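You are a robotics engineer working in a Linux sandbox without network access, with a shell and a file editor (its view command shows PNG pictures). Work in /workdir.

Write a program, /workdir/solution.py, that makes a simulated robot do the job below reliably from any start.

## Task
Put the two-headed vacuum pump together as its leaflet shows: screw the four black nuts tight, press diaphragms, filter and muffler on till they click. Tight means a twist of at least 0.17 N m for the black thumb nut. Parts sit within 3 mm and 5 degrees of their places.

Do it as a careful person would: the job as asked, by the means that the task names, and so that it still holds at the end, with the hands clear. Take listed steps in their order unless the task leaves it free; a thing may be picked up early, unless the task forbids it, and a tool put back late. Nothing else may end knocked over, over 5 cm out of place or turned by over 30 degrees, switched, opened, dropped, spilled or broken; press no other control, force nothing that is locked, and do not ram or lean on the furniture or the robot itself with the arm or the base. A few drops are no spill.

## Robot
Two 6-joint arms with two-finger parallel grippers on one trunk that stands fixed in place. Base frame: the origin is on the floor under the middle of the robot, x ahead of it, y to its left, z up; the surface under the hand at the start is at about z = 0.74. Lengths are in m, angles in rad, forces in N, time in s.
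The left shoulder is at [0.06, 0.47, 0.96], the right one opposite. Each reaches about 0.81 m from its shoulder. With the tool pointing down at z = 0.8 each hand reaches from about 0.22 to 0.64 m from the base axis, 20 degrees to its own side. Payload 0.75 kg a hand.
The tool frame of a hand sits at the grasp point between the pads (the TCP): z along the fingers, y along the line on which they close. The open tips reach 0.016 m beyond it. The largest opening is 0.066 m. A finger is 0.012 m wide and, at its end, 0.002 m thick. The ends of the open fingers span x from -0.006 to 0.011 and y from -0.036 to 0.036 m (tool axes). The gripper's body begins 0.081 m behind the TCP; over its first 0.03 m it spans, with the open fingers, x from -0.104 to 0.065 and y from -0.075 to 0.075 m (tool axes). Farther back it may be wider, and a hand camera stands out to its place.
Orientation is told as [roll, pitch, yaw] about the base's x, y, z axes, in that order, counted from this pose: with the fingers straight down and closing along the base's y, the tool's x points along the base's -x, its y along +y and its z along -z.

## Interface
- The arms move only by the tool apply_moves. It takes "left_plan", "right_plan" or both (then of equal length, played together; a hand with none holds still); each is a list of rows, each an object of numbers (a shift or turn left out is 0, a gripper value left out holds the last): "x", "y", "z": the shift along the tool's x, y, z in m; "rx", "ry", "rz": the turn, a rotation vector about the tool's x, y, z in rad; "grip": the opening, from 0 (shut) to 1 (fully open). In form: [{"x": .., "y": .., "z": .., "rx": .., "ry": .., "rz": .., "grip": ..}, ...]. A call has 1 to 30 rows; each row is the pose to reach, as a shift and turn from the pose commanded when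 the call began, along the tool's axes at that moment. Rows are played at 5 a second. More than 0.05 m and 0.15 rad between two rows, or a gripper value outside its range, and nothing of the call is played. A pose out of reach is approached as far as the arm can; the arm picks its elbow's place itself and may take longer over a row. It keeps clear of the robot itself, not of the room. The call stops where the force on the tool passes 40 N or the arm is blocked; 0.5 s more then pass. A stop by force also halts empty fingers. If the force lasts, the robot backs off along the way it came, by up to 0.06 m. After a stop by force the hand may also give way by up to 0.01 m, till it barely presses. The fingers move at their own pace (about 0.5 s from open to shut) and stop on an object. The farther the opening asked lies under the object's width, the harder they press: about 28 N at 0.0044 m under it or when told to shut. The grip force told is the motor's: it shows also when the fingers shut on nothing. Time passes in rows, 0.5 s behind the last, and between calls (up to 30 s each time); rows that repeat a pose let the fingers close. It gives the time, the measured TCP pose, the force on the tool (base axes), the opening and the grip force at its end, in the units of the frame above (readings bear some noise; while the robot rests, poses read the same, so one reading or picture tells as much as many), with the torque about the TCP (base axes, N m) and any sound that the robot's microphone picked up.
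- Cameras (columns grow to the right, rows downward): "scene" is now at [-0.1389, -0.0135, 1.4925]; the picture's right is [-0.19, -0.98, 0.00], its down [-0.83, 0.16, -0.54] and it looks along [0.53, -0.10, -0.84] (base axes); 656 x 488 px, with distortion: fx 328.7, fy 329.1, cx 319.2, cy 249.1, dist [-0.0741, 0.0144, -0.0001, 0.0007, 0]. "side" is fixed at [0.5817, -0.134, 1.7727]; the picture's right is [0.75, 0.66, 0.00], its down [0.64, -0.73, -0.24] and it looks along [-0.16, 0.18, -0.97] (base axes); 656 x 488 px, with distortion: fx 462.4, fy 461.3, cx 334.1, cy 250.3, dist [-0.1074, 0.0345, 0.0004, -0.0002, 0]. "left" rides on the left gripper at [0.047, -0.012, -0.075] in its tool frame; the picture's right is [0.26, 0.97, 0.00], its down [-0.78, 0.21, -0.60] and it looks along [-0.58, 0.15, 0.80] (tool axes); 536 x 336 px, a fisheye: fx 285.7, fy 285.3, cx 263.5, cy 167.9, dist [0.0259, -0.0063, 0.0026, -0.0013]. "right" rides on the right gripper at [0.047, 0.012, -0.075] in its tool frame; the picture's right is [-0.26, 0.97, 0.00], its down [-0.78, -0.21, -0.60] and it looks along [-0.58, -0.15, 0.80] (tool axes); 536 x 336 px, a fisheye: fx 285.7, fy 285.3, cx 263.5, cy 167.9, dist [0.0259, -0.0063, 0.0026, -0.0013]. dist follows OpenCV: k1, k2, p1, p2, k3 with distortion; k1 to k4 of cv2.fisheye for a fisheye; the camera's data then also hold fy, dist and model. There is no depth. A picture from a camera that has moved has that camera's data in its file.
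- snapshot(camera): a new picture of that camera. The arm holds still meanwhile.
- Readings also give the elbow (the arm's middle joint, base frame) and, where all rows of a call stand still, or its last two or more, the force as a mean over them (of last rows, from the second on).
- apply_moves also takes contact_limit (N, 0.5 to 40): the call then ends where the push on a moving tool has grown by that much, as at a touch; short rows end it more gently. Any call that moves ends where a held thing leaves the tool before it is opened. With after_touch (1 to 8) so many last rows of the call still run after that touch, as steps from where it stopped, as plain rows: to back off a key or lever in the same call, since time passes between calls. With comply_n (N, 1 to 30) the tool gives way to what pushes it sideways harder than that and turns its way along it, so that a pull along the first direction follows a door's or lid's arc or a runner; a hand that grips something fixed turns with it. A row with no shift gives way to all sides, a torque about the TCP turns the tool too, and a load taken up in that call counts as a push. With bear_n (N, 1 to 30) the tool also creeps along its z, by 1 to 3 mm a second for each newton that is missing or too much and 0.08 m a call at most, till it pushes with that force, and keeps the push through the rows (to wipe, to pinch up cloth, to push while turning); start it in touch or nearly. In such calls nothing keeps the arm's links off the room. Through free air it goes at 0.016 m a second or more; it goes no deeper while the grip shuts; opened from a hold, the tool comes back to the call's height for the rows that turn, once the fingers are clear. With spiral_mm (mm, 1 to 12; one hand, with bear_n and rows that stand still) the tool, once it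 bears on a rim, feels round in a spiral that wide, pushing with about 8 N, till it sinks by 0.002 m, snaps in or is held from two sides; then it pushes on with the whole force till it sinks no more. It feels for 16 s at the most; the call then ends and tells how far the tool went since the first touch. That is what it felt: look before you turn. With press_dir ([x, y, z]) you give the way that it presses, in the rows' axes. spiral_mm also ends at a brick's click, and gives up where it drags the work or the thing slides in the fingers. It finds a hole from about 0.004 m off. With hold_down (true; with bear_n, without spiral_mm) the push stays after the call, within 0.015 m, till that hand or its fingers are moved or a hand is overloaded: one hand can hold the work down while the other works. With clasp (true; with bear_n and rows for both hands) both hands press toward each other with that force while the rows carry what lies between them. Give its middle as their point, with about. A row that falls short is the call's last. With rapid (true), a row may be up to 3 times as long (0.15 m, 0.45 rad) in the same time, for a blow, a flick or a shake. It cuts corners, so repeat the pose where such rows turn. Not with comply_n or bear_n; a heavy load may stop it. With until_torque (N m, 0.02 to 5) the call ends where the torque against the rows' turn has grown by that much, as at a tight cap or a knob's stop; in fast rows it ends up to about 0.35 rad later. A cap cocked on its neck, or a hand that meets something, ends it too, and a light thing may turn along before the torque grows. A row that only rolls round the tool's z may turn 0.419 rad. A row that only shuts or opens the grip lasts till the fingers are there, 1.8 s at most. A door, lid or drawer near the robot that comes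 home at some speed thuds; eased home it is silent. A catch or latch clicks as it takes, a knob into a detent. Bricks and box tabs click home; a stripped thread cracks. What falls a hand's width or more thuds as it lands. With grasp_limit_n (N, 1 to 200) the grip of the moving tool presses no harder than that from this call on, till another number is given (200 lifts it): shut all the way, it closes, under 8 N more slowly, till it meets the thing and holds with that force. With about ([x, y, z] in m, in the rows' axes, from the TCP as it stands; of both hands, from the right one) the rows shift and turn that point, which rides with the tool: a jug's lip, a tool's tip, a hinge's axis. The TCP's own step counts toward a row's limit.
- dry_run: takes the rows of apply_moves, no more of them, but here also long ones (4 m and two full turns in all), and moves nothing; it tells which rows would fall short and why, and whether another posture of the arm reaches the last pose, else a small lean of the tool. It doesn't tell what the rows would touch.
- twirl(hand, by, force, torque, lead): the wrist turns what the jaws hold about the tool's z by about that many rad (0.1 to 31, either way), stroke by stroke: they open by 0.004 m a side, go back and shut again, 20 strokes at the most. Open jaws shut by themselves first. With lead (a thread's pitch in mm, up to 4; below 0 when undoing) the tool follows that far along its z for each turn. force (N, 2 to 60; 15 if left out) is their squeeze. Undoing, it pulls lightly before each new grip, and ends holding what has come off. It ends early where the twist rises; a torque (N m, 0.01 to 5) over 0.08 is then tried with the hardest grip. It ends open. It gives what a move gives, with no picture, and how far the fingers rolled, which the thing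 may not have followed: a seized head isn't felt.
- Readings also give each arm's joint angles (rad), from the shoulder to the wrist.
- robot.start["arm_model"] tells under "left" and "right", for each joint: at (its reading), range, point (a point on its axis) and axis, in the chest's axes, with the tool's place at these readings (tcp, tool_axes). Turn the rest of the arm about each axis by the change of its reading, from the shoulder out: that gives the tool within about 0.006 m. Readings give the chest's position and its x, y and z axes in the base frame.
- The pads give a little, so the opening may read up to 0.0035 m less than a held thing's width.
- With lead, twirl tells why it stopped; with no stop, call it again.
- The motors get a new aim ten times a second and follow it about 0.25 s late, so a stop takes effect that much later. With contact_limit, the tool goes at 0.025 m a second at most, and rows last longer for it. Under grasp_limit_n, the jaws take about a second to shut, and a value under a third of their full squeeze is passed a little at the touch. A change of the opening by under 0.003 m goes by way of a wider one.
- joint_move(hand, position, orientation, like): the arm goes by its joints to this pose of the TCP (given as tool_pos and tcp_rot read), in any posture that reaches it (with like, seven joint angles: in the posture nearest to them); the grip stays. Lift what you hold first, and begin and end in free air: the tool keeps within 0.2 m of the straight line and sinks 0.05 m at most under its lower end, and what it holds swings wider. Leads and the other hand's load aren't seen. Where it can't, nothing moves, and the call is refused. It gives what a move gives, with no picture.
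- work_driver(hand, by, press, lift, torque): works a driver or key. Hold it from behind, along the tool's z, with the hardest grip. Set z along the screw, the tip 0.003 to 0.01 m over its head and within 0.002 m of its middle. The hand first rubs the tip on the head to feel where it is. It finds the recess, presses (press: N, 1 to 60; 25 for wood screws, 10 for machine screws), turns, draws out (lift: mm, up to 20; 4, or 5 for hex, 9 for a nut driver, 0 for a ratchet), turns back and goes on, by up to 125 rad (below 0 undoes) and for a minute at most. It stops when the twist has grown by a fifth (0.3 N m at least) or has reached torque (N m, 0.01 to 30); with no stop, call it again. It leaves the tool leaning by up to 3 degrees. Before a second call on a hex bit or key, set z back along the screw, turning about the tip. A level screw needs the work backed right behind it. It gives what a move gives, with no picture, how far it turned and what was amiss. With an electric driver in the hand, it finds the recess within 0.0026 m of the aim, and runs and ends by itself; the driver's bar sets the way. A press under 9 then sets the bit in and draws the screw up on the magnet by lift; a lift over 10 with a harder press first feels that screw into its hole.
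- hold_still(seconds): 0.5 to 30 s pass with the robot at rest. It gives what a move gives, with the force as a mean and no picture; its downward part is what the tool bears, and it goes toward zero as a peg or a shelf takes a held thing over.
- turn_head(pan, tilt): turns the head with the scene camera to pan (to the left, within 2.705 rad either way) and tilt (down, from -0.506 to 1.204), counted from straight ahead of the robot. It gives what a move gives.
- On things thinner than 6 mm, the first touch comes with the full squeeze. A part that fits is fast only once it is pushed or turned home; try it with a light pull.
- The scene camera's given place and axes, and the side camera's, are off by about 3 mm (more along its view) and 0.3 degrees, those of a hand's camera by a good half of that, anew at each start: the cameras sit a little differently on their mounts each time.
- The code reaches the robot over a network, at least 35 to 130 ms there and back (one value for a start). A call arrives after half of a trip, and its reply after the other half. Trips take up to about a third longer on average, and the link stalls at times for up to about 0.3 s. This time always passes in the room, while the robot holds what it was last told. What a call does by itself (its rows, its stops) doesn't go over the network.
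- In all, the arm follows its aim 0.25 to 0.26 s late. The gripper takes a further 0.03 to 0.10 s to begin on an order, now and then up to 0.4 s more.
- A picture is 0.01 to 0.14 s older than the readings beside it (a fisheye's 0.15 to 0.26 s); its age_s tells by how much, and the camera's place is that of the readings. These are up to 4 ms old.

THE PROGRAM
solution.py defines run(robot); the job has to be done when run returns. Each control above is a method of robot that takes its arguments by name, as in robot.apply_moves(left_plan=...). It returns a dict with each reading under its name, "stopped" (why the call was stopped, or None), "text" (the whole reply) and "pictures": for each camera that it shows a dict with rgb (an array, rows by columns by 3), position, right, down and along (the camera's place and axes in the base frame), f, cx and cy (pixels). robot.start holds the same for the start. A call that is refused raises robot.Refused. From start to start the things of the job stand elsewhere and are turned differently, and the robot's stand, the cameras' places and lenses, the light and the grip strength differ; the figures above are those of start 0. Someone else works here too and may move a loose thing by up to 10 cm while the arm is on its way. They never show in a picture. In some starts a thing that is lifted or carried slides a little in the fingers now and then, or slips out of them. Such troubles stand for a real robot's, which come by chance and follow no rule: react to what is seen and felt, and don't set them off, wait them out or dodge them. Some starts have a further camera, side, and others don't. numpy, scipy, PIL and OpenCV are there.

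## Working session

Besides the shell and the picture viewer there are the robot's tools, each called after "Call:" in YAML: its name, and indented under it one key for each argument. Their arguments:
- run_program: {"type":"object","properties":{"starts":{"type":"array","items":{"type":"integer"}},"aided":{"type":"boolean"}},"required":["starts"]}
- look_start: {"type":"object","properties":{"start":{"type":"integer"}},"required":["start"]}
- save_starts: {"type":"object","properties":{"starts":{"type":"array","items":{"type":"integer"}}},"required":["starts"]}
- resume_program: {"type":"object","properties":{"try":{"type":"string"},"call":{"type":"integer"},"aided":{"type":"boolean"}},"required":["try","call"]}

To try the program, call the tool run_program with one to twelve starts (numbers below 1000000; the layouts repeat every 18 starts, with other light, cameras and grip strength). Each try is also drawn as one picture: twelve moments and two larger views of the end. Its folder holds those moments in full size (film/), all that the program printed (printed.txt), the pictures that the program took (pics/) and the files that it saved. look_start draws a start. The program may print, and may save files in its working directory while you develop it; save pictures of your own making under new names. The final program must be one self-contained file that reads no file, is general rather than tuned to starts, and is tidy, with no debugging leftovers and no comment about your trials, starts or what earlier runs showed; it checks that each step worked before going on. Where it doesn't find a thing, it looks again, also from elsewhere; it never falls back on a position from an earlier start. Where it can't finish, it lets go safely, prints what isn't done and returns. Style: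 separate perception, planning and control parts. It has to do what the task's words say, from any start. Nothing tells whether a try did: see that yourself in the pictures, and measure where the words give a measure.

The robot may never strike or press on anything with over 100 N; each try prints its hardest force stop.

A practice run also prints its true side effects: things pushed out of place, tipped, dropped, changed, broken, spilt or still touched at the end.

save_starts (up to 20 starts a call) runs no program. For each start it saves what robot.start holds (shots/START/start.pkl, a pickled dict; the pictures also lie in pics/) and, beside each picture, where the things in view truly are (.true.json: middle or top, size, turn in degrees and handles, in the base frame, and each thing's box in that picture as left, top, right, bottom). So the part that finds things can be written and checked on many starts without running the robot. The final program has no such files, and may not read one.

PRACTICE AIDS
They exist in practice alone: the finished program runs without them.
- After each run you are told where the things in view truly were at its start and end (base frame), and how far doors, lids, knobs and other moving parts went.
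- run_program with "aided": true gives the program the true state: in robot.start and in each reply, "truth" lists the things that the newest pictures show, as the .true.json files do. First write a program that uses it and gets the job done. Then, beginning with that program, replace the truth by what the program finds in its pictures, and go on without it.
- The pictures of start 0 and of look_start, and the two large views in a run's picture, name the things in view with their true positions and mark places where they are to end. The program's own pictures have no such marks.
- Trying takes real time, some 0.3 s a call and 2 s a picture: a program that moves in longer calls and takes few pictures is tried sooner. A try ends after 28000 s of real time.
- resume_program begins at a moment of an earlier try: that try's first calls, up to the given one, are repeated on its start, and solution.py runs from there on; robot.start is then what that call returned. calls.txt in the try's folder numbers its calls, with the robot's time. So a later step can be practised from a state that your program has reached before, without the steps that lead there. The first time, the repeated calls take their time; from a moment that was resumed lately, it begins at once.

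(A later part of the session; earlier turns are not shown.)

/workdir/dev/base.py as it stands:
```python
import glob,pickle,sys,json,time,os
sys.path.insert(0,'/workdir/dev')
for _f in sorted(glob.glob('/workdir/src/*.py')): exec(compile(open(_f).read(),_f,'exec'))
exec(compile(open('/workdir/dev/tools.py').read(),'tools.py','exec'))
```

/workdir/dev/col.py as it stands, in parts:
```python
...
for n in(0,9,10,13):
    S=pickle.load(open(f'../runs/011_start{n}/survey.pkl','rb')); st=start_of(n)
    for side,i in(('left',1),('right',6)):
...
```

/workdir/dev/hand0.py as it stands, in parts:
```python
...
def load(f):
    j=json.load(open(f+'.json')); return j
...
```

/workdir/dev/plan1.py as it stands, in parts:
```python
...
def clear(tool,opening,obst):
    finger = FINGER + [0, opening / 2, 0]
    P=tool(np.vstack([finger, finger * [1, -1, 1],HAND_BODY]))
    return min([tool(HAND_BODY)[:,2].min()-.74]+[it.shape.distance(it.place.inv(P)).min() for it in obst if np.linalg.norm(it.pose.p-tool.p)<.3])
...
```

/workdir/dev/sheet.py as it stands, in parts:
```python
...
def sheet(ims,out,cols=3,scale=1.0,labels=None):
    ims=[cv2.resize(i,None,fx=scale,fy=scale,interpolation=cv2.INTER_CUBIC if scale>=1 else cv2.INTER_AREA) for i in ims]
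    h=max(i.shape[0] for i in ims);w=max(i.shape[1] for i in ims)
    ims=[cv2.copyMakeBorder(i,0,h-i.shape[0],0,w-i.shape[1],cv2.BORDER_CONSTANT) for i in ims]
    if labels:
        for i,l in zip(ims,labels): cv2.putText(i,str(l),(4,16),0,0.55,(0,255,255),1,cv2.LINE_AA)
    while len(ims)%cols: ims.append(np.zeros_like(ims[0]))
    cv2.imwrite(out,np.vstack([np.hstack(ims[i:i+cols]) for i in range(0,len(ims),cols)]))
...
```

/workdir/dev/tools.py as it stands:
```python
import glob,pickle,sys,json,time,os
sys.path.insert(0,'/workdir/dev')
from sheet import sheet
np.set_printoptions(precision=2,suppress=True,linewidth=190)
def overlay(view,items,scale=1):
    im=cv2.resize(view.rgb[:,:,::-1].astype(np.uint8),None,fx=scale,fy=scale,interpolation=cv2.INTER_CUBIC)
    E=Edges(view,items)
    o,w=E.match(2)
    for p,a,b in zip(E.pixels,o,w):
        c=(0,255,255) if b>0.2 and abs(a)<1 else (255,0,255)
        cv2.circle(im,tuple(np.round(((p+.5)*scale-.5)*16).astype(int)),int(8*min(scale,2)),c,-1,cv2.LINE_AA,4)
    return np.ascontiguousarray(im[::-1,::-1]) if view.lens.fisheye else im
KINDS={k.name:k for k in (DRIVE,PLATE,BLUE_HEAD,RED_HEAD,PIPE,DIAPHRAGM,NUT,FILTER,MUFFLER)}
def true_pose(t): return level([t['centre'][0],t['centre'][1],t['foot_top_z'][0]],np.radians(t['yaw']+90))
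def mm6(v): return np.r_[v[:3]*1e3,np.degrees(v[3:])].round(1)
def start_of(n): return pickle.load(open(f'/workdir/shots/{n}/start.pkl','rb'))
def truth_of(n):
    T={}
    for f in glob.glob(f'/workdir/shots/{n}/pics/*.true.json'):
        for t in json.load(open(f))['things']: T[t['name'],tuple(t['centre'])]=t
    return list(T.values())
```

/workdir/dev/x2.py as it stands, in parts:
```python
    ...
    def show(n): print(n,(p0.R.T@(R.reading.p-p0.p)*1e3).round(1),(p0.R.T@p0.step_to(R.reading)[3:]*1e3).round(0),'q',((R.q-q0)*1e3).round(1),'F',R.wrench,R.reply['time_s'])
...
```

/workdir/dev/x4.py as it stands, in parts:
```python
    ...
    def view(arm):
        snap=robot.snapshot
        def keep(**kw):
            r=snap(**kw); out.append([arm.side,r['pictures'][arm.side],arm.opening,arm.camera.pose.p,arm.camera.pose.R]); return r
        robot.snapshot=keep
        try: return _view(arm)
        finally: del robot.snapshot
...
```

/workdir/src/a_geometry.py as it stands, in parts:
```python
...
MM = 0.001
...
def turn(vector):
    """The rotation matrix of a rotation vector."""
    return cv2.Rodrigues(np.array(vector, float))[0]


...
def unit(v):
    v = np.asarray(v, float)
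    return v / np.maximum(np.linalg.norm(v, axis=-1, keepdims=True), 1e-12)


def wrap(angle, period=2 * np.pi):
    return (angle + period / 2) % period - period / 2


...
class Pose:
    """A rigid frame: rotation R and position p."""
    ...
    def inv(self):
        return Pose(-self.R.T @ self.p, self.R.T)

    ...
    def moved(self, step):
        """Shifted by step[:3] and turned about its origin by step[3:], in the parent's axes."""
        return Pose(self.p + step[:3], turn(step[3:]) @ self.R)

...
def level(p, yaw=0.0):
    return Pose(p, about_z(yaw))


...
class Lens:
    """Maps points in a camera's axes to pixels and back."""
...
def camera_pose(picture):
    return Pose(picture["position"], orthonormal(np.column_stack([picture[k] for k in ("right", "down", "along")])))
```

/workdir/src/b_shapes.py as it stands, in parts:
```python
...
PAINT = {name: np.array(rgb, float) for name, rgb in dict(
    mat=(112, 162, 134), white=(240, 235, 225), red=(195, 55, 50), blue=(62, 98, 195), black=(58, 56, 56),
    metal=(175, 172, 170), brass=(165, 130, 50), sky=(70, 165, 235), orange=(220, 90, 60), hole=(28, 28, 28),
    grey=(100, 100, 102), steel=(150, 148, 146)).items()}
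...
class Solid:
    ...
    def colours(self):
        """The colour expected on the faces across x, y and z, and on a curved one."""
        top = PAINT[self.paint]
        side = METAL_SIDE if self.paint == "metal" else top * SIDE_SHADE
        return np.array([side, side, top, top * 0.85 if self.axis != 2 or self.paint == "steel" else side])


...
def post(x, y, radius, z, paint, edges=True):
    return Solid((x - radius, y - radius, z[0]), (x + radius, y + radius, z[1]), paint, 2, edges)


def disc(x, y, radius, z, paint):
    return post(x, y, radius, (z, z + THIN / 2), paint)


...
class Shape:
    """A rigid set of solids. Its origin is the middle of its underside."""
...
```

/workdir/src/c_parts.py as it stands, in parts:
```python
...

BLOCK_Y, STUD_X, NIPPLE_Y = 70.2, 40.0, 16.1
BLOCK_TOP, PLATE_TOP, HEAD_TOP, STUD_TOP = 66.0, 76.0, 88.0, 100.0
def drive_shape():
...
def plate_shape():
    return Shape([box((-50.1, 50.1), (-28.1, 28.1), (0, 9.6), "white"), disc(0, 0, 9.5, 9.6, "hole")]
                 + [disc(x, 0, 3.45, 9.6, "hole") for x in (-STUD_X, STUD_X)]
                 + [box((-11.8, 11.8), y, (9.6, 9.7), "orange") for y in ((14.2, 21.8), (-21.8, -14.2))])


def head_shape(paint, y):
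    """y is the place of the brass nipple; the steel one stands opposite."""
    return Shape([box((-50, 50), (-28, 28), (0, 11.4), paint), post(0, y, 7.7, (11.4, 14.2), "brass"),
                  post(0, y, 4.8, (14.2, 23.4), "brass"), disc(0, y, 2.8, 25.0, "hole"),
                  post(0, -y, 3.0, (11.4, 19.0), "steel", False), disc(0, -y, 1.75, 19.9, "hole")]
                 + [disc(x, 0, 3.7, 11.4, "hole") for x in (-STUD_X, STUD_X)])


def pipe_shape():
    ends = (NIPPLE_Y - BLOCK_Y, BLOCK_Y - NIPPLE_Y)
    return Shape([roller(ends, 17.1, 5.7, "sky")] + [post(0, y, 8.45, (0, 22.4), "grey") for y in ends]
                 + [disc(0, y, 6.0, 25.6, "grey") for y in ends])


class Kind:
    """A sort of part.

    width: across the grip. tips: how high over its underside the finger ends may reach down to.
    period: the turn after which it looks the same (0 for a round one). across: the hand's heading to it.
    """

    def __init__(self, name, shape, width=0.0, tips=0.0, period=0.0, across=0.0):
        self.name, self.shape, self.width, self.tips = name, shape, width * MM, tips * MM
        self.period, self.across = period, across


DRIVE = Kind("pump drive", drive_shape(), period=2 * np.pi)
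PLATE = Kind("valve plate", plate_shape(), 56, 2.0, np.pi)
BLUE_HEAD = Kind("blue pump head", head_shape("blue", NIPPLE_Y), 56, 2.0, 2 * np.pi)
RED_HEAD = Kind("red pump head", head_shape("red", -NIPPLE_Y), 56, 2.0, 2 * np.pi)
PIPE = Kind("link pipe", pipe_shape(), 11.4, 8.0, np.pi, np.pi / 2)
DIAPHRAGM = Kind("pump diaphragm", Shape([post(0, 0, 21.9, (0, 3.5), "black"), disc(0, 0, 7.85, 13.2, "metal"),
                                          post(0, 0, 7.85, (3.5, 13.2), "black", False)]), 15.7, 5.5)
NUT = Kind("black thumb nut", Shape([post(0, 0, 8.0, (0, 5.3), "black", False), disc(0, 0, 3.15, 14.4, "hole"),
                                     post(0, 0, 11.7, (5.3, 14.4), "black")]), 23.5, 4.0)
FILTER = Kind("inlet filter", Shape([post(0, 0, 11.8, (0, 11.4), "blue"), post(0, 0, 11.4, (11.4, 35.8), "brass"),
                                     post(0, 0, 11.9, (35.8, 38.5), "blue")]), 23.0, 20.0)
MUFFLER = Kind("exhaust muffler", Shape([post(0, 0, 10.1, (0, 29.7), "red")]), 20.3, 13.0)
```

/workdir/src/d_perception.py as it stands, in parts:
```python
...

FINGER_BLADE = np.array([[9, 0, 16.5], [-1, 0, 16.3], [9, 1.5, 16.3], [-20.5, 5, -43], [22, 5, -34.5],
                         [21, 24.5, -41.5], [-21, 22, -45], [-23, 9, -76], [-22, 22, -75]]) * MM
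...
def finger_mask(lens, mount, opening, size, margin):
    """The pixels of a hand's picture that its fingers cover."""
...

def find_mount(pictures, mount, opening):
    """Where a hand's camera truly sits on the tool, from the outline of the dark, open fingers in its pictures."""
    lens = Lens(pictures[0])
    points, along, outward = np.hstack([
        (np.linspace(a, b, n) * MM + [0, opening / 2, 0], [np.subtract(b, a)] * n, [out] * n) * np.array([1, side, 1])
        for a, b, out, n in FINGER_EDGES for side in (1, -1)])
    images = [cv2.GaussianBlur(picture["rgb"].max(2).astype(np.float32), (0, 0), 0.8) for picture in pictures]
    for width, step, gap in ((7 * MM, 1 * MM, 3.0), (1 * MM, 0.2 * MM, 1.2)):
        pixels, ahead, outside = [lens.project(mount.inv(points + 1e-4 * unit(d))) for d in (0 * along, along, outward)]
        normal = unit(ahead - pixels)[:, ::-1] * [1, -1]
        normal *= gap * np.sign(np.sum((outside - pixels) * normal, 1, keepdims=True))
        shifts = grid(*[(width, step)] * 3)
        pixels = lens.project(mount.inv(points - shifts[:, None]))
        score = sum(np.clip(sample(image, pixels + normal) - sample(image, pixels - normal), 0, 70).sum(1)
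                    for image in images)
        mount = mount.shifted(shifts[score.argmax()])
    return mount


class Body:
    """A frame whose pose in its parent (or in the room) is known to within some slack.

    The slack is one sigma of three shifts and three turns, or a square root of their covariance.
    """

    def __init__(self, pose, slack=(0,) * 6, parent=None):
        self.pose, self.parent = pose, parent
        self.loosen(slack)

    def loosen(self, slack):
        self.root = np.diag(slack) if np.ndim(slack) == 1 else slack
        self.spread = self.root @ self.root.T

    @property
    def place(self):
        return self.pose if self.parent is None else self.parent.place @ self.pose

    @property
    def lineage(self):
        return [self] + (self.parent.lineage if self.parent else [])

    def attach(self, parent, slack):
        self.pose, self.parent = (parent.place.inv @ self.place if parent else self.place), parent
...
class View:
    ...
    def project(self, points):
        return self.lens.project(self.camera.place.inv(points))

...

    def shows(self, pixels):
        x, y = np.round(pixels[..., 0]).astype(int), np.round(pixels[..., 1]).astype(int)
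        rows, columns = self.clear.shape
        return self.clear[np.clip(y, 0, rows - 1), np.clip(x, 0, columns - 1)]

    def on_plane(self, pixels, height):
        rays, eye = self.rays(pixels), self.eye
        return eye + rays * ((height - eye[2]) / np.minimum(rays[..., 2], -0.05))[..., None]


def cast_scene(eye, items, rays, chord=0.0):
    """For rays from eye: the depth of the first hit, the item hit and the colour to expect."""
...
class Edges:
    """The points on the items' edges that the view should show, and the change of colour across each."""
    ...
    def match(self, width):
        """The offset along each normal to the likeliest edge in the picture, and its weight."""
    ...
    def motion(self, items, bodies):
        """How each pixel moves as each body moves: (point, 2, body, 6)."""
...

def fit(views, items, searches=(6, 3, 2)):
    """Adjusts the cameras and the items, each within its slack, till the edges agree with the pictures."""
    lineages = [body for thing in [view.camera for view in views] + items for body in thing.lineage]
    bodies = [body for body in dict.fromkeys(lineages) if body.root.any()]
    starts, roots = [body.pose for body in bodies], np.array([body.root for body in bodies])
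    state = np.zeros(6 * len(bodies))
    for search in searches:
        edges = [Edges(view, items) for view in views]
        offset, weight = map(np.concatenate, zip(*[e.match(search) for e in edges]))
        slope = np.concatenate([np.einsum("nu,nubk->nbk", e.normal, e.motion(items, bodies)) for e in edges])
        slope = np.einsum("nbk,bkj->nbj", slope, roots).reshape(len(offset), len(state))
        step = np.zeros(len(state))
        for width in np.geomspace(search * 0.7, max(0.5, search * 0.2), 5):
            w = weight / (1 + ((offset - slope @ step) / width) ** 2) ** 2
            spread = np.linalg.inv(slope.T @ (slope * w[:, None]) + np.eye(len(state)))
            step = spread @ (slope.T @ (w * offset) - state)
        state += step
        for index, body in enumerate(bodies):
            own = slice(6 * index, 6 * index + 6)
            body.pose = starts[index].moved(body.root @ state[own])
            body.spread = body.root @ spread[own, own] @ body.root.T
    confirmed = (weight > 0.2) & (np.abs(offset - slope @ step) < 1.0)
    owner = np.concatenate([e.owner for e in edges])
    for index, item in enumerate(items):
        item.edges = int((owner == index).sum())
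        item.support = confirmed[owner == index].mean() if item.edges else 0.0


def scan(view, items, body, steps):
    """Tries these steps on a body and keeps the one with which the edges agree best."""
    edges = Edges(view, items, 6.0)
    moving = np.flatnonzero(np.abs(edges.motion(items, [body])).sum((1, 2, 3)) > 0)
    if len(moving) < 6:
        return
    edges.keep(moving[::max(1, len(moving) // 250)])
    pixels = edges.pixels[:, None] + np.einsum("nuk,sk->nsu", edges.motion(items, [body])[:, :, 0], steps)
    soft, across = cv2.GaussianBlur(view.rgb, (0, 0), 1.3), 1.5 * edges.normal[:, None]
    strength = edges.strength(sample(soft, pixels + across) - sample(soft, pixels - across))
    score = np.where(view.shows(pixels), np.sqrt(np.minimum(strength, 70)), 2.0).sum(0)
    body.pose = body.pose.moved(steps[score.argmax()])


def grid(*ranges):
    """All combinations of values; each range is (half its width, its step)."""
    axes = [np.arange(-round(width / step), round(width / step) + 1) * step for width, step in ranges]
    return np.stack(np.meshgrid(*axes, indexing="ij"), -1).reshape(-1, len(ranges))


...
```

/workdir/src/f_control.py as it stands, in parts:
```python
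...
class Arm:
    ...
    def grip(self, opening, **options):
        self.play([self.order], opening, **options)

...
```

```bash
cd /workdir; python3 - <<'E'
s=open('src/c_parts.py').read()
a=s.index('class Kind:')
s=s[:a]+'''class Kind:
    """A sort of part. Lengths are given in mm.

    tone, mark: the colour by which it is picked out, and the height of that colour's middle.
    width: across the grip. tips: how high over its underside the finger ends may reach down to.
    period: the turn after which it looks the same (0 for a round one). across: the hand's heading to it.
    """

    def __init__(self, name, shape, count, tone, mark, width=0.0, tips=0.0, period=0.0, across=0.0):
        self.name, self.shape, self.count, self.tone, self.mark = name, shape, count, tone, mark * MM
        self.width, self.tips, self.period, self.across = width * MM, tips * MM, period, across


DRIVE = Kind("pump drive", drive_shape(), 1, "red", 32.6, period=2 * np.pi)
DIAPHRAGM = Kind("pump diaphragm", diaphragm_shape(), 2, "dark", 2, 15.7, 5.0)
PLATE = Kind("valve plate", plate_shape(), 2, "light", 9, 56, 2.0, np.pi)
BLUE_HEAD = Kind("blue pump head", head_shape("blue", NIPPLE_Y), 1, "blue", 7, 56, 2.0, 2 * np.pi)
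RED_HEAD = Kind("red pump head", head_shape("red", -NIPPLE_Y), 1, "red", 7, 56, 2.0, 2 * np.pi)
NUT = Kind("black thumb nut", nut_shape(), 4, "dark", 9, 23.5, 3.5)
PIPE = Kind("link pipe", pipe_shape(), 1, "sky", 17, 11.4, 8.0, np.pi, np.pi / 2)
FILTER = Kind("inlet filter", filter_shape(), 1, "blue", 38, 23.0, 20.0)
MUFFLER = Kind("exhaust muffler", Shape([post(0, 0, 10.1, (0, 29.7), "red")]), 1, "red", 15, 20.3, 13.0)
PARTS = (PLATE, BLUE_HEAD, RED_HEAD, PIPE, DIAPHRAGM, FILTER, MUFFLER, NUT)
'''
s=s.replace('''class Kind:''','''def diaphragm_shape():
    return Shape([post(0, 0, 21.9, (0, 3.5), "black"), post(0, 0, 7.85, (3.5, 13.2), "black", False),
                  disc(0, 0, 7.85, 13.2, "metal")])


def nut_shape():
    return Shape([post(0, 0, 8.0, (0, 5.3), "black", False), post(0, 0, 11.7, (5.3, 14.4), "black"),
                  disc(0, 0, 3.15, 14.4, "hole")])


def filter_shape():
    return Shape([post(0, 0, 11.8, (0, 11.4), "blue"), post(0, 0, 11.4, (11.4, 35.8), "brass"),
                  post(0, 0, 11.9, (35.8, 38.5), "blue")])


class Kind:''')
s=s.replace('BLOCK_Y, STUD_X','TABLE = 0.74\nBLOCK_Y, STUD_X',1)
open('src/c_parts.py','w').write(s)

s=open('src/d_perception.py').read()
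a=s.index('class Body:'); b=s.index('    @property\n    def eye(self):')
s=s[:a]+'''TONES = ("mat", "dark", "red", "blue", "sky", "brass", "light")
CHROMA = np.array([[0.274, 0.397], [0.335, 0.347], [0.56, 0.23], [0.19, 0.32], [0.18, 0.37], [0.45, 0.39]])
MAT, DARK, LIGHT = map(TONES.index, ("mat", "dark", "light"))


def tones_of(rgb):
    """Sorts balanced colours into the tones, by their shares of red and green and by their brightness."""
    total = rgb.sum(-1) + 1e-3
    tone = np.linalg.norm(rgb[..., None, :2] / total[..., None, None] - CHROMA, axis=-1).argmin(-1)
    tone[(tone == MAT) & (total < 210)] = DARK
    tone[(tone == DARK) & (total > 570)] = LIGHT
    return tone


class Body:
    """A frame with a pose in its parent (or in the room). spread is the covariance that the last fit left."""

    def __init__(self, pose, parent=None):
        self.pose, self.parent, self.spread = pose, parent, np.zeros((6, 6))

    @property
    def place(self):
        return self.pose if self.parent is None else self.parent.place @ self.pose

    @property
    def lineage(self):
        return [self] + (self.parent.lineage if self.parent else [])

    def attach(self, parent):
        self.pose, self.parent = (parent.place.inv @ self.place if parent else self.place), parent

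    def pixel_motion(self, motion, points):
        """How pixels move with this body's three shifts and three turns, given how they move with its points."""
        axes = self.parent.place.R if self.parent else np.eye(3)
        return np.concatenate([motion @ axes, np.cross((points - self.place.p)[:, None], motion) @ axes], -1)


class Camera(Body):
    """A camera. Its gain makes the green mat in the given picture come out in the mat's own colour."""

    def __init__(self, picture, pose, parent=None):
        super().__init__(pose, parent)
        rgb = picture["rgb"].reshape(-1, 3).astype(float)
        green = (rgb[:, 1] > 1.2 * rgb[:, 0]) & (rgb[:, 1] > 0.98 * rgb[:, 2]) & (rgb[:, 1] > 50)
        self.gain = PAINT["mat"] / np.median(rgb[green], 0) if green.mean() > 0.01 else np.ones(3)


class Item(Body):
    """A part. edges and support tell how many of its edge points were last in view, and the share confirmed."""

    def __init__(self, kind, pose, parent=None):
        super().__init__(pose, parent)
        self.kind, self.shape = kind, kind.shape
        self.edges, self.support = 0, 0.0

    def slack(self, sigma):
        """How freely a fit may move it, from one sigma of each shift and turn."""
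        return np.diag(sigma * np.r_[[1] * 5, self.kind.period > 0])


class View:
    """A picture, its camera, and the pixels that are blind."""

    def __init__(self, picture, camera, blind=None):
        self.rgb = picture["rgb"].astype(np.float32)
        self.smooth = cv2.GaussianBlur(self.rgb, (0, 0), 0.6)
        self.tones = tones_of(self.smooth * camera.gain)
        self.lens, self.camera = Lens(picture), camera
        self.clear = np.zeros(self.rgb.shape[:2], bool)
        self.clear[2:-2, 2:-2] = True
        if blind is not None:
            self.clear &= ~blind

'''+s[b:]
s=s.replace('''    def shows(self, pixels):
        x, y = np.round(pixels[..., 0]).astype(int), np.round(pixels[..., 1]).astype(int)
        rows, columns = self.clear.shape
        return self.clear[np.clip(y, 0, rows - 1), np.clip(x, 0, columns - 1)]
''','''    def index(self, pixels):
        x, y = np.round(pixels[..., 0]).astype(int), np.round(pixels[..., 1]).astype(int)
        return np.clip(y, 0, self.clear.shape[0] - 1), np.clip(x, 0, self.clear.shape[1] - 1)

    def shows(self, pixels):
        return self.clear[self.index(pixels)]
''')
a=s.index('def fit('); b=s.index('def scan(')
s=s[:a]+'''def fit(view, items, slacks, searches=(6, 3, 2)):
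    """Adjusts bodies till the items' edges agree with the picture.

    slacks gives, for each body that may move, a square root of the covariance of its pose.
    searches: how many pixels to either side an edge is sought, round by round.
    """
    bodies, roots = list(slacks), np.array(list(slacks.values()))
    starts, state = [body.pose for body in bodies], np.zeros(6 * len(bodies))
    for search in searches:
        edges = Edges(view, items)
        offset, weight = edges.match(search)
        slope = np.einsum("nu,nubk->nbk", edges.normal, edges.motion(items, bodies))
        slope = np.einsum("nbk,bkj->nbj", slope, roots).reshape(len(offset), len(state))
        step = np.zeros(len(state))
        for width in np.geomspace(search * 0.7, max(0.5, search * 0.2), 5):
            w = weight / (1 + ((offset - slope @ step) / width) ** 2) ** 2
            spread = np.linalg.inv(slope.T @ (slope * w[:, None]) + np.eye(len(state)))
            step = spread @ (slope.T @ (w * offset) - state)
        state += step
        for index, (body, root) in enumerate(zip(bodies, roots)):
            own = slice(6 * index, 6 * index + 6)
            body.pose, body.spread = starts[index].moved(root @ state[own]), root @ spread[own, own] @ root.T
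    confirmed = (weight > 0.2) & (np.abs(offset - slope @ step) < 1.0)
    for index, item in enumerate(items):
        item.edges = int((edges.owner == index).sum())
        item.support = confirmed[edges.owner == index].mean() if item.edges else 0.0


'''+s[b:]
s+='''

class Likeness:
    """How far a picture bears out an item's colours.

    seen: the share of it that should show. inside: the share of that which has its colours.
    around: the share of the pixels round it that don't have its tone.
    """

    def __init__(self, view, item, items):
        self.seen = self.inside = self.around = 0.0
        shape, eye, size = item.shape, view.eye, np.array(view.clear.shape[::-1])
        middle = item.place(shape.middle)
        if unit(middle - eye) @ view.camera.place.R[:, 2] < 0.5:
            return
        corners = view.project(item.place(shape.middle + grid(*[(1, 1)] * 3) * (shape.high - shape.low) / 2))
        low, high = np.maximum(corners.min(0), -80), np.minimum(corners.max(0), size + 80)
        if np.any(high <= low):
            return
        step = int(np.sqrt(np.prod(high - low) / 2500)) + 1
        lattice = np.stack(np.meshgrid(*[np.arange(int(a) - 4 * step, b + 4 * step, step) for a, b in zip(low, high)]))
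        pixels = lattice.reshape(2, -1).T
        rays = view.rays(pixels)
        depth, _, colour = cast_scene(eye, [item], rays)
        free = view.shows(pixels) & (cast_scene(eye, [i for i in items if i is not item], rays)[0] >= depth)
        own = np.isfinite(depth)
        near, far = [cv2.dilate(own.reshape(lattice.shape[1:]).astype(np.uint8), np.ones((n, n))).ravel() > 0
                     for n in (3, 7)]
        if np.sum(own & free) * step ** 2 >= 25:
            tone = view.tones[view.index(pixels)]
            found, expected = [np.where(t == LIGHT, DARK, t) for t in (tone, tones_of(colour))]
            self.seen = np.sum(own & free) / own.sum()
            self.inside = np.mean((found == expected)[own & free])
            self.around = 1 - np.sum((tone == TONES.index(item.kind.tone))[far & ~near & free]) / np.sum(far & ~near)

    @property
    def merit(self):
        return self.inside * self.around


def patches(view, tone, height, items):
    """The patches of a tone that the items don't explain, each as (middle, length, width, heading) at a height."""
    rows, columns = np.nonzero((view.tones == TONES.index(tone)) & view.clear)
    if not len(rows):
        return []
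    mask, covered = np.zeros((2,) + view.clear.shape, np.uint8)
    mask[rows, columns] = 1
    covered[rows, columns] = cast_scene(view.eye, items, view.rays(np.column_stack([columns, rows])))[1] >= 0
    mask = cv2.morphologyEx(mask & ~cv2.dilate(covered, np.ones((5, 5))), cv2.MORPH_OPEN, np.ones((2, 2)))
    found = []
    for contour in cv2.findContours(mask, cv2.RETR_EXTERNAL, cv2.CHAIN_APPROX_NONE)[0]:
        if len(contour) > 8:
            middle, sides, angle = cv2.minAreaRect(view.on_plane(contour[:, 0] - 0.5, height)[:, :2].astype(np.float32))
            found.append((np.array(middle), max(sides), min(sides), np.radians(angle + 90 * (sides[1] > sides[0]))))
    return found


def guesses(view, kind, items):
    """Poses at which a part of this kind may be lying."""
    found = patches(view, kind.tone, TABLE + kind.mark, items)
    if kind is DRIVE:
        labels = [[middle for middle, length, _, _ in side if 0.025 < length < 0.09]
                  for side in (found, patches(view, "blue", TABLE + kind.mark, items))]
        return [level([*(red + blue) / 2, TABLE], np.arctan2(red[0] - blue[0], blue[1] - red[1])) @ Pose([0.05, 0, 0])
                for red in labels[0] for blue in labels[1] if abs(np.linalg.norm(red - blue) - 2 * BLOCK_Y * MM) < 0.02]
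    size = np.max((kind.shape.high - kind.shape.low)[:2])
    turns = (0, np.pi) if kind.period > np.pi else (0,)
    return [level([*middle, TABLE], heading + kind.across + extra) for middle, length, _, heading in found
            for extra in turns if 0.45 * size < length < 1.25 * size + 1.5 * kind.shape.high[2]]


def detect(view, kind, items, near):
    """The part of this kind that the picture shows best besides the known items, or None."""
    best, best_merit = None, 0.0
    for pose in guesses(view, kind, items):
        item = Item(kind, pose)
        if not near(pose.p) or Likeness(view, item, items).merit < 0.35:
            continue
        close = [other for other in items if np.linalg.norm(other.place.p - pose.p) < 0.25]
        fit(view, close + [item], {item: item.slack(GUESSED)}, (5, 3, 2, 2))
        like = Likeness(view, item, items)
        merit = like.merit + 0.2 * item.support
        if like.seen > 0.5 and like.inside > 0.65 and like.around > 0.8 and item.support > 0.6 and merit > best_merit:
            best, best_merit = item, merit
    return best
'''
s=s.replace('FINGER_BLADE =','''GUESSED = np.array([8 * MM, 8 * MM, 0, 0, 0, 0.15])
FINGER_BLADE =''',1)
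open('src/d_perception.py','w').write(s)
E
cd dev; cat > det.py <<'E'
from base import *
def report(tag,view,T,items):
    s=''
    for it in items:
        c=[t for t in T if t.kind is it.kind]; t=min(c,key=lambda t:np.linalg.norm(t.pose.p-it.pose.p)); d=np.linalg.norm(t.pose.p-it.pose.p)*1e3
        a=np.degrees(wrap(t.pose.yaw-it.pose.yaw,it.kind.period)) if it.kind.period else 0
        l=Likeness(view,it,items)
        s+=f" {it.kind.name.split()[-1][:4]}{d:.0f}/{a:.0f}[{l.inside:.2f} {l.around:.2f}]"+('!!!!!' if d>14 or abs(a)>8 else '')
    miss=[]
    for t in T:
        if not any(i.kind is t.kind and np.linalg.norm(t.pose.p-i.pose.p)<.015 for i in items):
            l=Likeness(view,t,T)
            if l.seen>.6: miss.append(f'{t.kind.name}(seen {l.seen:.2f} in {l.inside:.2f} ar {l.around:.2f})')
    print(tag,len(items),s if len(sys.argv)>1 or '!!' in s else '','MISSED',miss,flush=True)
def findall(v,items):
    near=lambda p:abs(p[1]+.025)<.42 and .2<p[0]<.85
    for kind in (DRIVE,)+PARTS:
        while sum(i.kind is kind for i in items)<kind.count:
            it=detect(v,kind,items,near)
            if not it: break
            items.append(it)
    return items
for n in range(18):
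    T=[Item(KINDS[t['name']],true_pose(t)) for t in truth_of(n) if t['name'] in KINDS]
    p=start_of(n)['pictures']['scene']; v=View(p,Camera(p,camera_pose(p))); t0=time.time()
    report(f'start{n} scene',v,T,findall(v,[]))
for n in(0,9,10,13):
    S=pickle.load(open(f'../runs/011_start{n}/survey.pkl','rb')); st=start_of(n)
    T=[Item(KINDS[t['name']],true_pose(t)) for t in truth_of(n) if t['name'] in KINDS]
    for i,e in enumerate(S):
        t0=time.time()
        if e[0]=='scene': v=View(e[1],Camera(e[1],camera_pose(e[1]))); items=[]
        else:
            m=find_mount([st['pictures'][e[0]],e[1]],Pose(e[3],e[4]),.066)
            v=View(e[1],Camera(st['pictures'][e[0]],Pose(e[5],e[6])),finger_mask(Lens(e[1]),m,e[2],(336,536),3)); items=[t for t in T if t.kind is DRIVE]
        report(f'{n} {i} {e[0]}',v,T,findall(v,items)); 
    print(time.time()-t0)
E
time python3 det.py
```

```text
start0 scene 10  MISSED ['valve plate(seen 1.00 in 0.72 ar 0.91)', 'valve plate(seen 1.00 in 0.74 ar 0.98)', 'inlet filter(seen 1.00 in 0.17 ar 1.00)']
start1 scene 11  MISSED ['valve plate(seen 1.00 in 0.85 ar 1.00)', 'pump diaphragm(seen 0.91 in 1.00 ar 0.41)', 'inlet filter(seen 1.00 in 0.25 ar 1.00)']
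start2 scene 6  MISSED ['valve plate(seen 1.00 in 0.88 ar 1.00)', 'pump diaphragm(seen 1.00 in 0.83 ar 0.85)', 'black thumb nut(seen 1.00 in 0.78 ar 1.00)', 'black thumb nut(seen 1.00 in 0.79 ar 1.00)', 'pump diaphragm(seen 1.00 in 0.77 ar 0.62)', 'black thumb nut(seen 1.00 in 0.73 ar 1.00)', 'black thumb nut(seen 1.00 in 0.60 ar 1.00)', 'inlet filter(seen 1.00 in 0.27 ar 0.96)']
start3 scene 12  MISSED ['valve plate(seen 1.00 in 0.88 ar 1.00)', 'inlet filter(seen 1.00 in 0.34 ar 1.00)']
start4 scene 4  MISSED ['valve plate(seen 1.00 in 0.89 ar 1.00)', 'pump diaphragm(seen 1.00 in 0.90 ar 0.93)', 'black thumb nut(seen 1.00 in 0.81 ar 1.00)', 'black thumb nut(seen 1.00 in 0.88 ar 1.00)', 'pump diaphragm(seen 0.91 in 1.00 ar 0.21)', 'black thumb nut(seen 1.00 in 0.75 ar 1.00)', 'black thumb nut(seen 1.00 in 0.79 ar 1.00)', 'inlet filter(seen 1.00 in 0.43 ar 1.00)', 'exhaust muffler(seen 1.00 in 0.38 ar 1.00)', 'pump drive(seen 1.00 in 0.83 ar 1.00)']
start5 scene 11  MISSED ['valve plate(seen 1.00 in 0.91 ar 1.00)', 'inlet filter(seen 1.00 in 0.48 ar 1.00)', 'pump drive(seen 1.00 in 0.82 ar 1.00)']
start6 scene 4  MISSED ['valve plate(seen 1.00 in 0.90 ar 1.00)', 'valve plate(seen 1.00 in 0.86 ar 1.00)', 'pump diaphragm(seen 1.00 in 0.90 ar 0.99)', 'black thumb nut(seen 1.00 in 0.75 ar 1.00)', 'black thumb nut(seen 1.00 in 0.79 ar 1.00)', 'pump diaphragm(seen 1.00 in 0.96 ar 0.42)', 'black thumb nut(seen 1.00 in 0.78 ar 1.00)', 'black thumb nut(seen 1.00 in 0.74 ar 1.00)', 'inlet filter(seen 1.00 in 0.47 ar 1.00)', 'pump drive(seen 1.00 in 0.83 ar 1.00)']
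start7 scene 11  MISSED ['valve plate(seen 1.00 in 0.94 ar 1.00)', 'pump diaphragm(seen 1.00 in 0.93 ar 0.75)', 'inlet filter(seen 1.00 in 0.46 ar 1.00)']
start8 scene 4  MISSED ['valve plate(seen 1.00 in 0.86 ar 0.99)', 'valve plate(seen 1.00 in 0.84 ar 0.98)', 'pump diaphragm(seen 0.99 in 0.86 ar 0.89)', 'black thumb nut(seen 1.00 in 0.81 ar 1.00)', 'black thumb nut(seen 1.00 in 0.85 ar 0.99)', 'pump diaphragm(seen 1.00 in 0.81 ar 0.44)', 'black thumb nut(seen 1.00 in 0.77 ar 1.00)', 'black thumb nut(seen 1.00 in 0.74 ar 1.00)', 'inlet filter(seen 1.00 in 0.33 ar 1.00)', 'pump drive(seen 1.00 in 0.78 ar 1.00)']
start9 scene 7  MISSED ['pump diaphragm(seen 1.00 in 0.81 ar 0.96)', 'black thumb nut(seen 1.00 in 0.68 ar 0.93)', 'black thumb nut(seen 1.00 in 0.70 ar 0.95)', 'black thumb nut(seen 1.00 in 0.63 ar 0.92)', 'black thumb nut(seen 1.00 in 0.59 ar 0.94)', 'inlet filter(seen 1.00 in 0.00 ar 1.00)']
start10 scene 6  MISSED ['valve plate(seen 1.00 in 0.81 ar 0.97)', 'pump diaphragm(seen 1.00 in 0.76 ar 0.87)', 'black thumb nut(seen 1.00 in 0.59 ar 1.00)', 'black thumb nut(seen 1.00 in 0.58 ar 1.00)', 'black thumb nut(seen 1.00 in 0.58 ar 0.99)', 'black thumb nut(seen 1.00 in 0.51 ar 0.95)', 'inlet filter(seen 1.00 in 0.00 ar 1.00)']
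start11 scene 10  MISSED ['valve plate(seen 1.00 in 0.89 ar 1.00)', 'valve plate(seen 1.00 in 0.89 ar 1.00)', 'pump diaphragm(seen 1.00 in 0.86 ar 0.40)', 'inlet filter(seen 1.00 in 0.19 ar 1.00)']
start12 scene 11  driv5/-0[0.86 1.00] plat7/0[0.93 1.00] head7/0[0.84 1.00] head5/-1[0.83 1.00] pipe5/0[0.80 1.00] diap6/0[0.86 0.93] muff8/0[0.68 1.00] nut128/0[0.89 0.86]!!!!! nut4/0[0.72 1.00] nut5/0[0.69 1.00] nut4/0[0.69 1.00] MISSED ['valve plate(seen 1.00 in 0.91 ar 1.00)', 'pump diaphragm(seen 1.00 in 0.98 ar 0.43)', 'black thumb nut(seen 1.00 in 0.47 ar 1.00)', 'inlet filter(seen 1.00 in 0.28 ar 1.00)']
start13 scene 6  MISSED ['valve plate(seen 1.00 in 0.78 ar 0.88)', 'pump diaphragm(seen 1.00 in 0.70 ar 0.89)', 'black thumb nut(seen 1.00 in 0.63 ar 0.98)', 'black thumb nut(seen 1.00 in 0.60 ar 0.94)', 'black thumb nut(seen 1.00 in 0.54 ar 0.93)', 'black thumb nut(seen 1.00 in 0.63 ar 0.94)', 'inlet filter(seen 1.00 in 0.27 ar 0.96)']
start14 scene 5  MISSED ['valve plate(seen 1.00 in 0.82 ar 0.93)', 'pump diaphragm(seen 1.00 in 0.72 ar 0.98)', 'black thumb nut(seen 1.00 in 0.58 ar 0.96)', 'black thumb nut(seen 1.00 in 0.62 ar 0.97)', 'black thumb nut(seen 1.00 in 0.61 ar 1.00)', 'black thumb nut(seen 1.00 in 0.58 ar 1.00)', 'inlet filter(seen 1.00 in 0.00 ar 1.00)', 'pump drive(seen 1.00 in 0.78 ar 1.00)']
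start15 scene 5  MISSED ['valve plate(seen 1.00 in 0.88 ar 1.00)', 'pump diaphragm(seen 1.00 in 0.91 ar 0.91)', 'black thumb nut(seen 1.00 in 0.85 ar 1.00)', 'black thumb nut(seen 1.00 in 0.84 ar 1.00)', 'pump diaphragm(seen 1.00 in 0.87 ar 0.38)', 'black thumb nut(seen 1.00 in 0.75 ar 1.00)', 'black thumb nut(seen 1.00 in 0.65 ar 1.00)', 'inlet filter(seen 1.00 in 0.40 ar 0.96)', 'pump drive(seen 1.00 in 0.79 ar 1.00)']
start16 scene 10  MISSED ['valve plate(seen 1.00 in 0.94 ar 1.00)', 'pump diaphragm(seen 1.00 in 0.92 ar 0.77)', 'inlet filter(seen 1.00 in 0.36 ar 0.99)']
start17 scene 9  MISSED ['valve plate(seen 1.00 in 0.86 ar 1.00)', 'pump diaphragm(seen 1.00 in 0.87 ar 0.92)', 'pump diaphragm(seen 1.00 in 0.98 ar 0.29)', 'inlet filter(seen 1.00 in 0.45 ar 1.00)', 'pump drive(seen 1.00 in 0.82 ar 1.00)']
0 0 scene 11  MISSED ['valve plate(seen 1.00 in 0.74 ar 0.92)', 'valve plate(seen 1.00 in 0.75 ar 0.97)', 'inlet filter(seen 1.00 in 0.22 ar 0.98)']
0 1 left 6  MISSED ['link pipe(seen 0.64 in 0.88 ar 1.00)', 'inlet filter(seen 0.99 in 0.54 ar 1.00)']
0 2 left 5  MISSED ['inlet filter(seen 0.95 in 0.58 ar 1.00)']
0 3 left 4  MISSED ['exhaust muffler(seen 0.88 in 0.85 ar 1.00)']
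0 4 left 5  MISSED ['red pump head(seen 0.77 in 0.84 ar 1.00)']
0 5 left 6  MISSED ['inlet filter(seen 1.00 in 0.48 ar 1.00)']
0 6 right 6  MISSED ['pump diaphragm(seen 0.65 in 0.97 ar 0.99)', 'exhaust muffler(seen 1.00 in 0.86 ar 1.00)']
0 7 right 3  MISSED ['blue pump head(seen 0.64 in 0.84 ar 1.00)', 'red pump head(seen 0.72 in 0.89 ar 1.00)']
0 8 right 6  MISSED ['exhaust muffler(seen 0.66 in 0.71 ar 0.99)']
0 9 right 3  MISSED ['valve plate(seen 0.88 in 0.94 ar 1.00)']
0 10 right 5  MISSED ['valve plate(seen 0.90 in 0.95 ar 1.00)', 'valve plate(seen 0.66 in 0.96 ar 1.00)', 'exhaust muffler(seen 1.00 in 0.87 ar 1.00)']
0.6832616329193115
9 0 scene 12  MISSED ['inlet filter(seen 1.00 in 0.40 ar 0.98)']
9 1 left 6  MISSED ['link pipe(seen 0.61 in 0.91 ar 1.00)']
9 2 left 4  MISSED ['blue pump head(seen 0.82 in 0.82 ar 1.00)']
9 3 left 2  MISSED ['blue pump head(seen 0.71 in 0.84 ar 1.00)', 'valve plate(seen 0.64 in 0.95 ar 1.00)']
9 4 left 3  MISSED []
9 5 left 7  MISSED []
9 6 right 8  driv0/0[0.82 1.00] plat0/-0[0.95 1.00] head1/-1[0.90 1.00] pipe0/0[0.89 1.00] diap2/0[0.86 0.99] nut1/0[0.92 1.00] nut1/0[0.90 1.00] nut128/0[0.83 0.95]!!!!! MISSED ['exhaust muffler(seen 1.00 in 0.77 ar 1.00)']
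9 7 right 4  MISSED []
9 8 right 6  MISSED ['exhaust muffler(seen 0.99 in 0.84 ar 0.94)']
9 9 right 4  MISSED []
9 10 right 5  MISSED ['inlet filter(seen 1.00 in 0.63 ar 1.00)', 'exhaust muffler(seen 1.00 in 0.75 ar 1.00)']
1.2576711177825928
10 0 scene 10  driv11/-0[0.87 1.00] head14/-1[0.84 1.00]!!!!! head8/0[0.88 1.00] pipe10/-0[0.77 1.00] diap9/0[0.94 1.00] muff7/0[0.81 1.00] nut8/0[0.83 1.00] nut7/0[0.77 1.00] nut9/0[0.74 1.00] nut12/0[0.70 1.00] MISSED ['valve plate(seen 1.00 in 0.80 ar 1.00)', 'valve plate(seen 1.00 in 0.73 ar 0.77)', 'inlet filter(seen 1.00 in 0.12 ar 0.95)']
10 1 left 8  MISSED ['inlet filter(seen 1.00 in 0.58 ar 1.00)']
10 2 left 5  MISSED ['inlet filter(seen 1.00 in 0.62 ar 1.00)']
10 3 left 3  MISSED ['black thumb nut(seen 0.75 in 0.88 ar 0.95)', 'exhaust muffler(seen 1.00 in 0.87 ar 0.89)']
10 4 left 5  MISSED []
10 5 left 6  MISSED ['inlet filter(seen 1.00 in 0.49 ar 1.00)']
10 6 right 6  MISSED ['link pipe(seen 0.64 in 0.97 ar 1.00)', 'exhaust muffler(seen 1.00 in 0.86 ar 0.98)']
10 7 right 3  MISSED ['red pump head(seen 0.62 in 0.91 ar 1.00)']
10 8 right 4  MISSED ['red pump head(seen 0.77 in 0.88 ar 1.00)', 'black thumb nut(seen 1.00 in 0.97 ar 0.71)', 'black thumb nut(seen 0.71 in 0.93 ar 0.91)', 'exhaust muffler(seen 1.00 in 0.86 ar 0.99)']
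10 9 right 3  MISSED ['valve plate(seen 0.97 in 0.96 ar 1.00)']
10 10 right 4  MISSED ['valve plate(seen 0.89 in 0.96 ar 1.00)', 'valve plate(seen 0.64 in 0.94 ar 1.00)', 'exhaust muffler(seen 1.00 in 0.86 ar 0.98)']
0.722266435623169
13 0 scene 11  MISSED ['valve plate(seen 1.00 in 0.82 ar 0.95)', 'inlet filter(seen 1.00 in 0.28 ar 0.94)']
13 1 left 7  MISSED ['pump diaphragm(seen 0.62 in 0.93 ar 1.00)']
13 2 left 7  MISSED []
13 3 left 3  MISSED []
13 4 left 4  MISSED []
13 5 left 5  MISSED ['inlet filter(seen 1.00 in 0.60 ar 1.00)']
13 6 right 4  MISSED ['valve plate(seen 0.65 in 0.94 ar 1.00)', 'black thumb nut(seen 0.81 in 0.94 ar 0.91)', 'exhaust muffler(seen 1.00 in 0.84 ar 0.99)']
13 7 right 2  MISSED ['valve plate(seen 0.94 in 0.95 ar 1.00)']
13 8 right 4  MISSED ['black thumb nut(seen 1.00 in 0.93 ar 0.77)', 'inlet filter(seen 0.73 in 0.69 ar 1.00)', 'exhaust muffler(seen 0.99 in 0.85 ar 1.00)']
13 9 right 3  MISSED ['valve plate(seen 0.91 in 0.96 ar 1.00)']
13 10 right 6  MISSED ['valve plate(seen 0.73 in 0.93 ar 1.00)', 'valve plate(seen 0.71 in 0.95 ar 1.00)', 'exhaust muffler(seen 1.00 in 0.82 ar 0.99)']
0.6426346302032471
real	0m59.628s
user	1m9.863s
sys	0m1.197s
```

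```bash
cd /workdir/dev; cat > det2.py <<'E'
from base import *
COL=np.array([[90,160,90],[60,60,60],[0,0,220],[220,60,0],[255,220,80],[0,180,220],[255,255,255]],np.uint8)
ims=[]
for n,i in((0,0),(10,0),(0,5),(10,10)):
    S=pickle.load(open(f'../runs/011_start{n}/survey.pkl','rb')); st=start_of(n); e=S[i]
    T=[Item(KINDS[t['name']],true_pose(t)) for t in truth_of(n) if t['name'] in KINDS]
    if e[0]=='scene': v=View(e[1],Camera(e[1],camera_pose(e[1])))
    else:
        m=find_mount([st['pictures'][e[0]],e[1]],Pose(e[3],e[4]),.066)
        v=View(e[1],Camera(st['pictures'][e[0]],Pose(e[5],e[6])),finger_mask(Lens(e[1]),m,e[2],(336,536),3))
    im=np.hstack([e[1]['rgb'][:,:,::-1],COL[v.tones]*v.clear[...,None]])
    if i==0: im=cv2.resize(np.hstack([x[170:320,210:450] for x in np.hsplit(im,2)]),None,fx=2.24,fy=2.24,interpolation=cv2.INTER_NEAREST)
    ims.append(im)
    for kind in(PLATE,FILTER,MUFFLER):
        items=[t for t in T if t.kind is not kind]
        for pose in guesses(v,kind,items):
            if not(abs(pose.p[1])<.42 and .2<pose.p[0]<.8): continue
            it=Item(kind,pose); a=Likeness(v,it,items).merit; fit(v,items+[it],{it:it.slack(GUESSED)},(5,3,2,2)); l=Likeness(v,it,items)
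            if a>.2: print(n,i,kind.name,pose.p.round(3).tolist(),f'{a:.2f} -> {l.seen:.2f} {l.inside:.2f} {l.around:.2f} sup {it.support:.2f} {it.edges}')
sheet(ims,'out/a.png',1,1.0)
E
python3 det2.py
```

```text
0 0 valve plate [0.511, -0.18, 0.74] 0.39 -> 1.00 0.46 0.88 sup 0.38 99
0 0 valve plate [0.544, 0.181, 0.74] 0.40 -> 0.95 0.40 0.99 sup 0.30 86
0 0 valve plate [0.567, -0.177, 0.74] 0.44 -> 0.98 0.51 0.84 sup 0.40 85
0 0 valve plate [0.601, 0.191, 0.74] 0.40 -> 1.00 0.50 0.85 sup 0.31 86
0 0 valve plate [0.785, 0.045, 0.74] 0.66 -> 1.00 0.81 0.77 sup 0.27 90
0 0 inlet filter [0.644, -0.202, 0.74] 0.36 -> 1.00 0.36 1.00 sup 1.00 49
0 0 exhaust muffler [0.662, 0.236, 0.74] 0.70 -> 1.00 0.72 1.00 sup 0.95 21
0 0 exhaust muffler [0.785, 0.132, 0.74] 0.47 -> 1.00 0.46 1.00 sup 0.62 21
10 0 valve plate [0.507, -0.202, 0.74] 0.44 -> 1.00 0.53 0.88 sup 0.25 96
10 0 valve plate [0.532, 0.138, 0.74] 0.42 -> 0.99 0.51 0.85 sup 0.27 90
10 0 valve plate [0.56, -0.199, 0.74] 0.46 -> 1.00 0.57 0.84 sup 0.30 96
10 0 valve plate [0.582, 0.14, 0.74] 0.46 -> 1.00 0.55 0.83 sup 0.28 96
10 0 inlet filter [0.745, -0.275, 0.74] 0.36 -> 1.00 0.41 1.00 sup 0.96 49
10 0 inlet filter [0.758, -0.099, 0.74] 0.20 -> 1.00 0.33 0.54 sup 0.45 49
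10 0 exhaust muffler [0.638, 0.264, 0.74] 0.78 -> 1.00 0.81 1.00 sup 0.91 22
10 0 exhaust muffler [0.798, 0.04, 0.74] 0.47 -> 1.00 0.44 0.97 sup 0.71 21
0 5 valve plate [0.58, 0.172, 0.74] 0.73 -> 0.83 0.65 1.00 sup 0.31 91
0 5 inlet filter [0.648, -0.209, 0.74] 0.47 -> 1.00 0.48 1.00 sup 0.84 50
10 10 valve plate [0.797, -0.0, 0.74] 0.73 -> 0.99 0.94 0.79 sup 0.05 94
10 10 valve plate [0.797, -0.03, 0.74] 0.77 -> 1.00 0.95 0.91 sup 0.29 114
10 10 valve plate [0.549, -0.184, 0.74] 0.52 -> 0.87 0.50 0.91 sup 0.13 121
10 10 valve plate [0.499, -0.183, 0.74] 0.46 -> 0.80 0.43 0.90 sup 0.16 116
```

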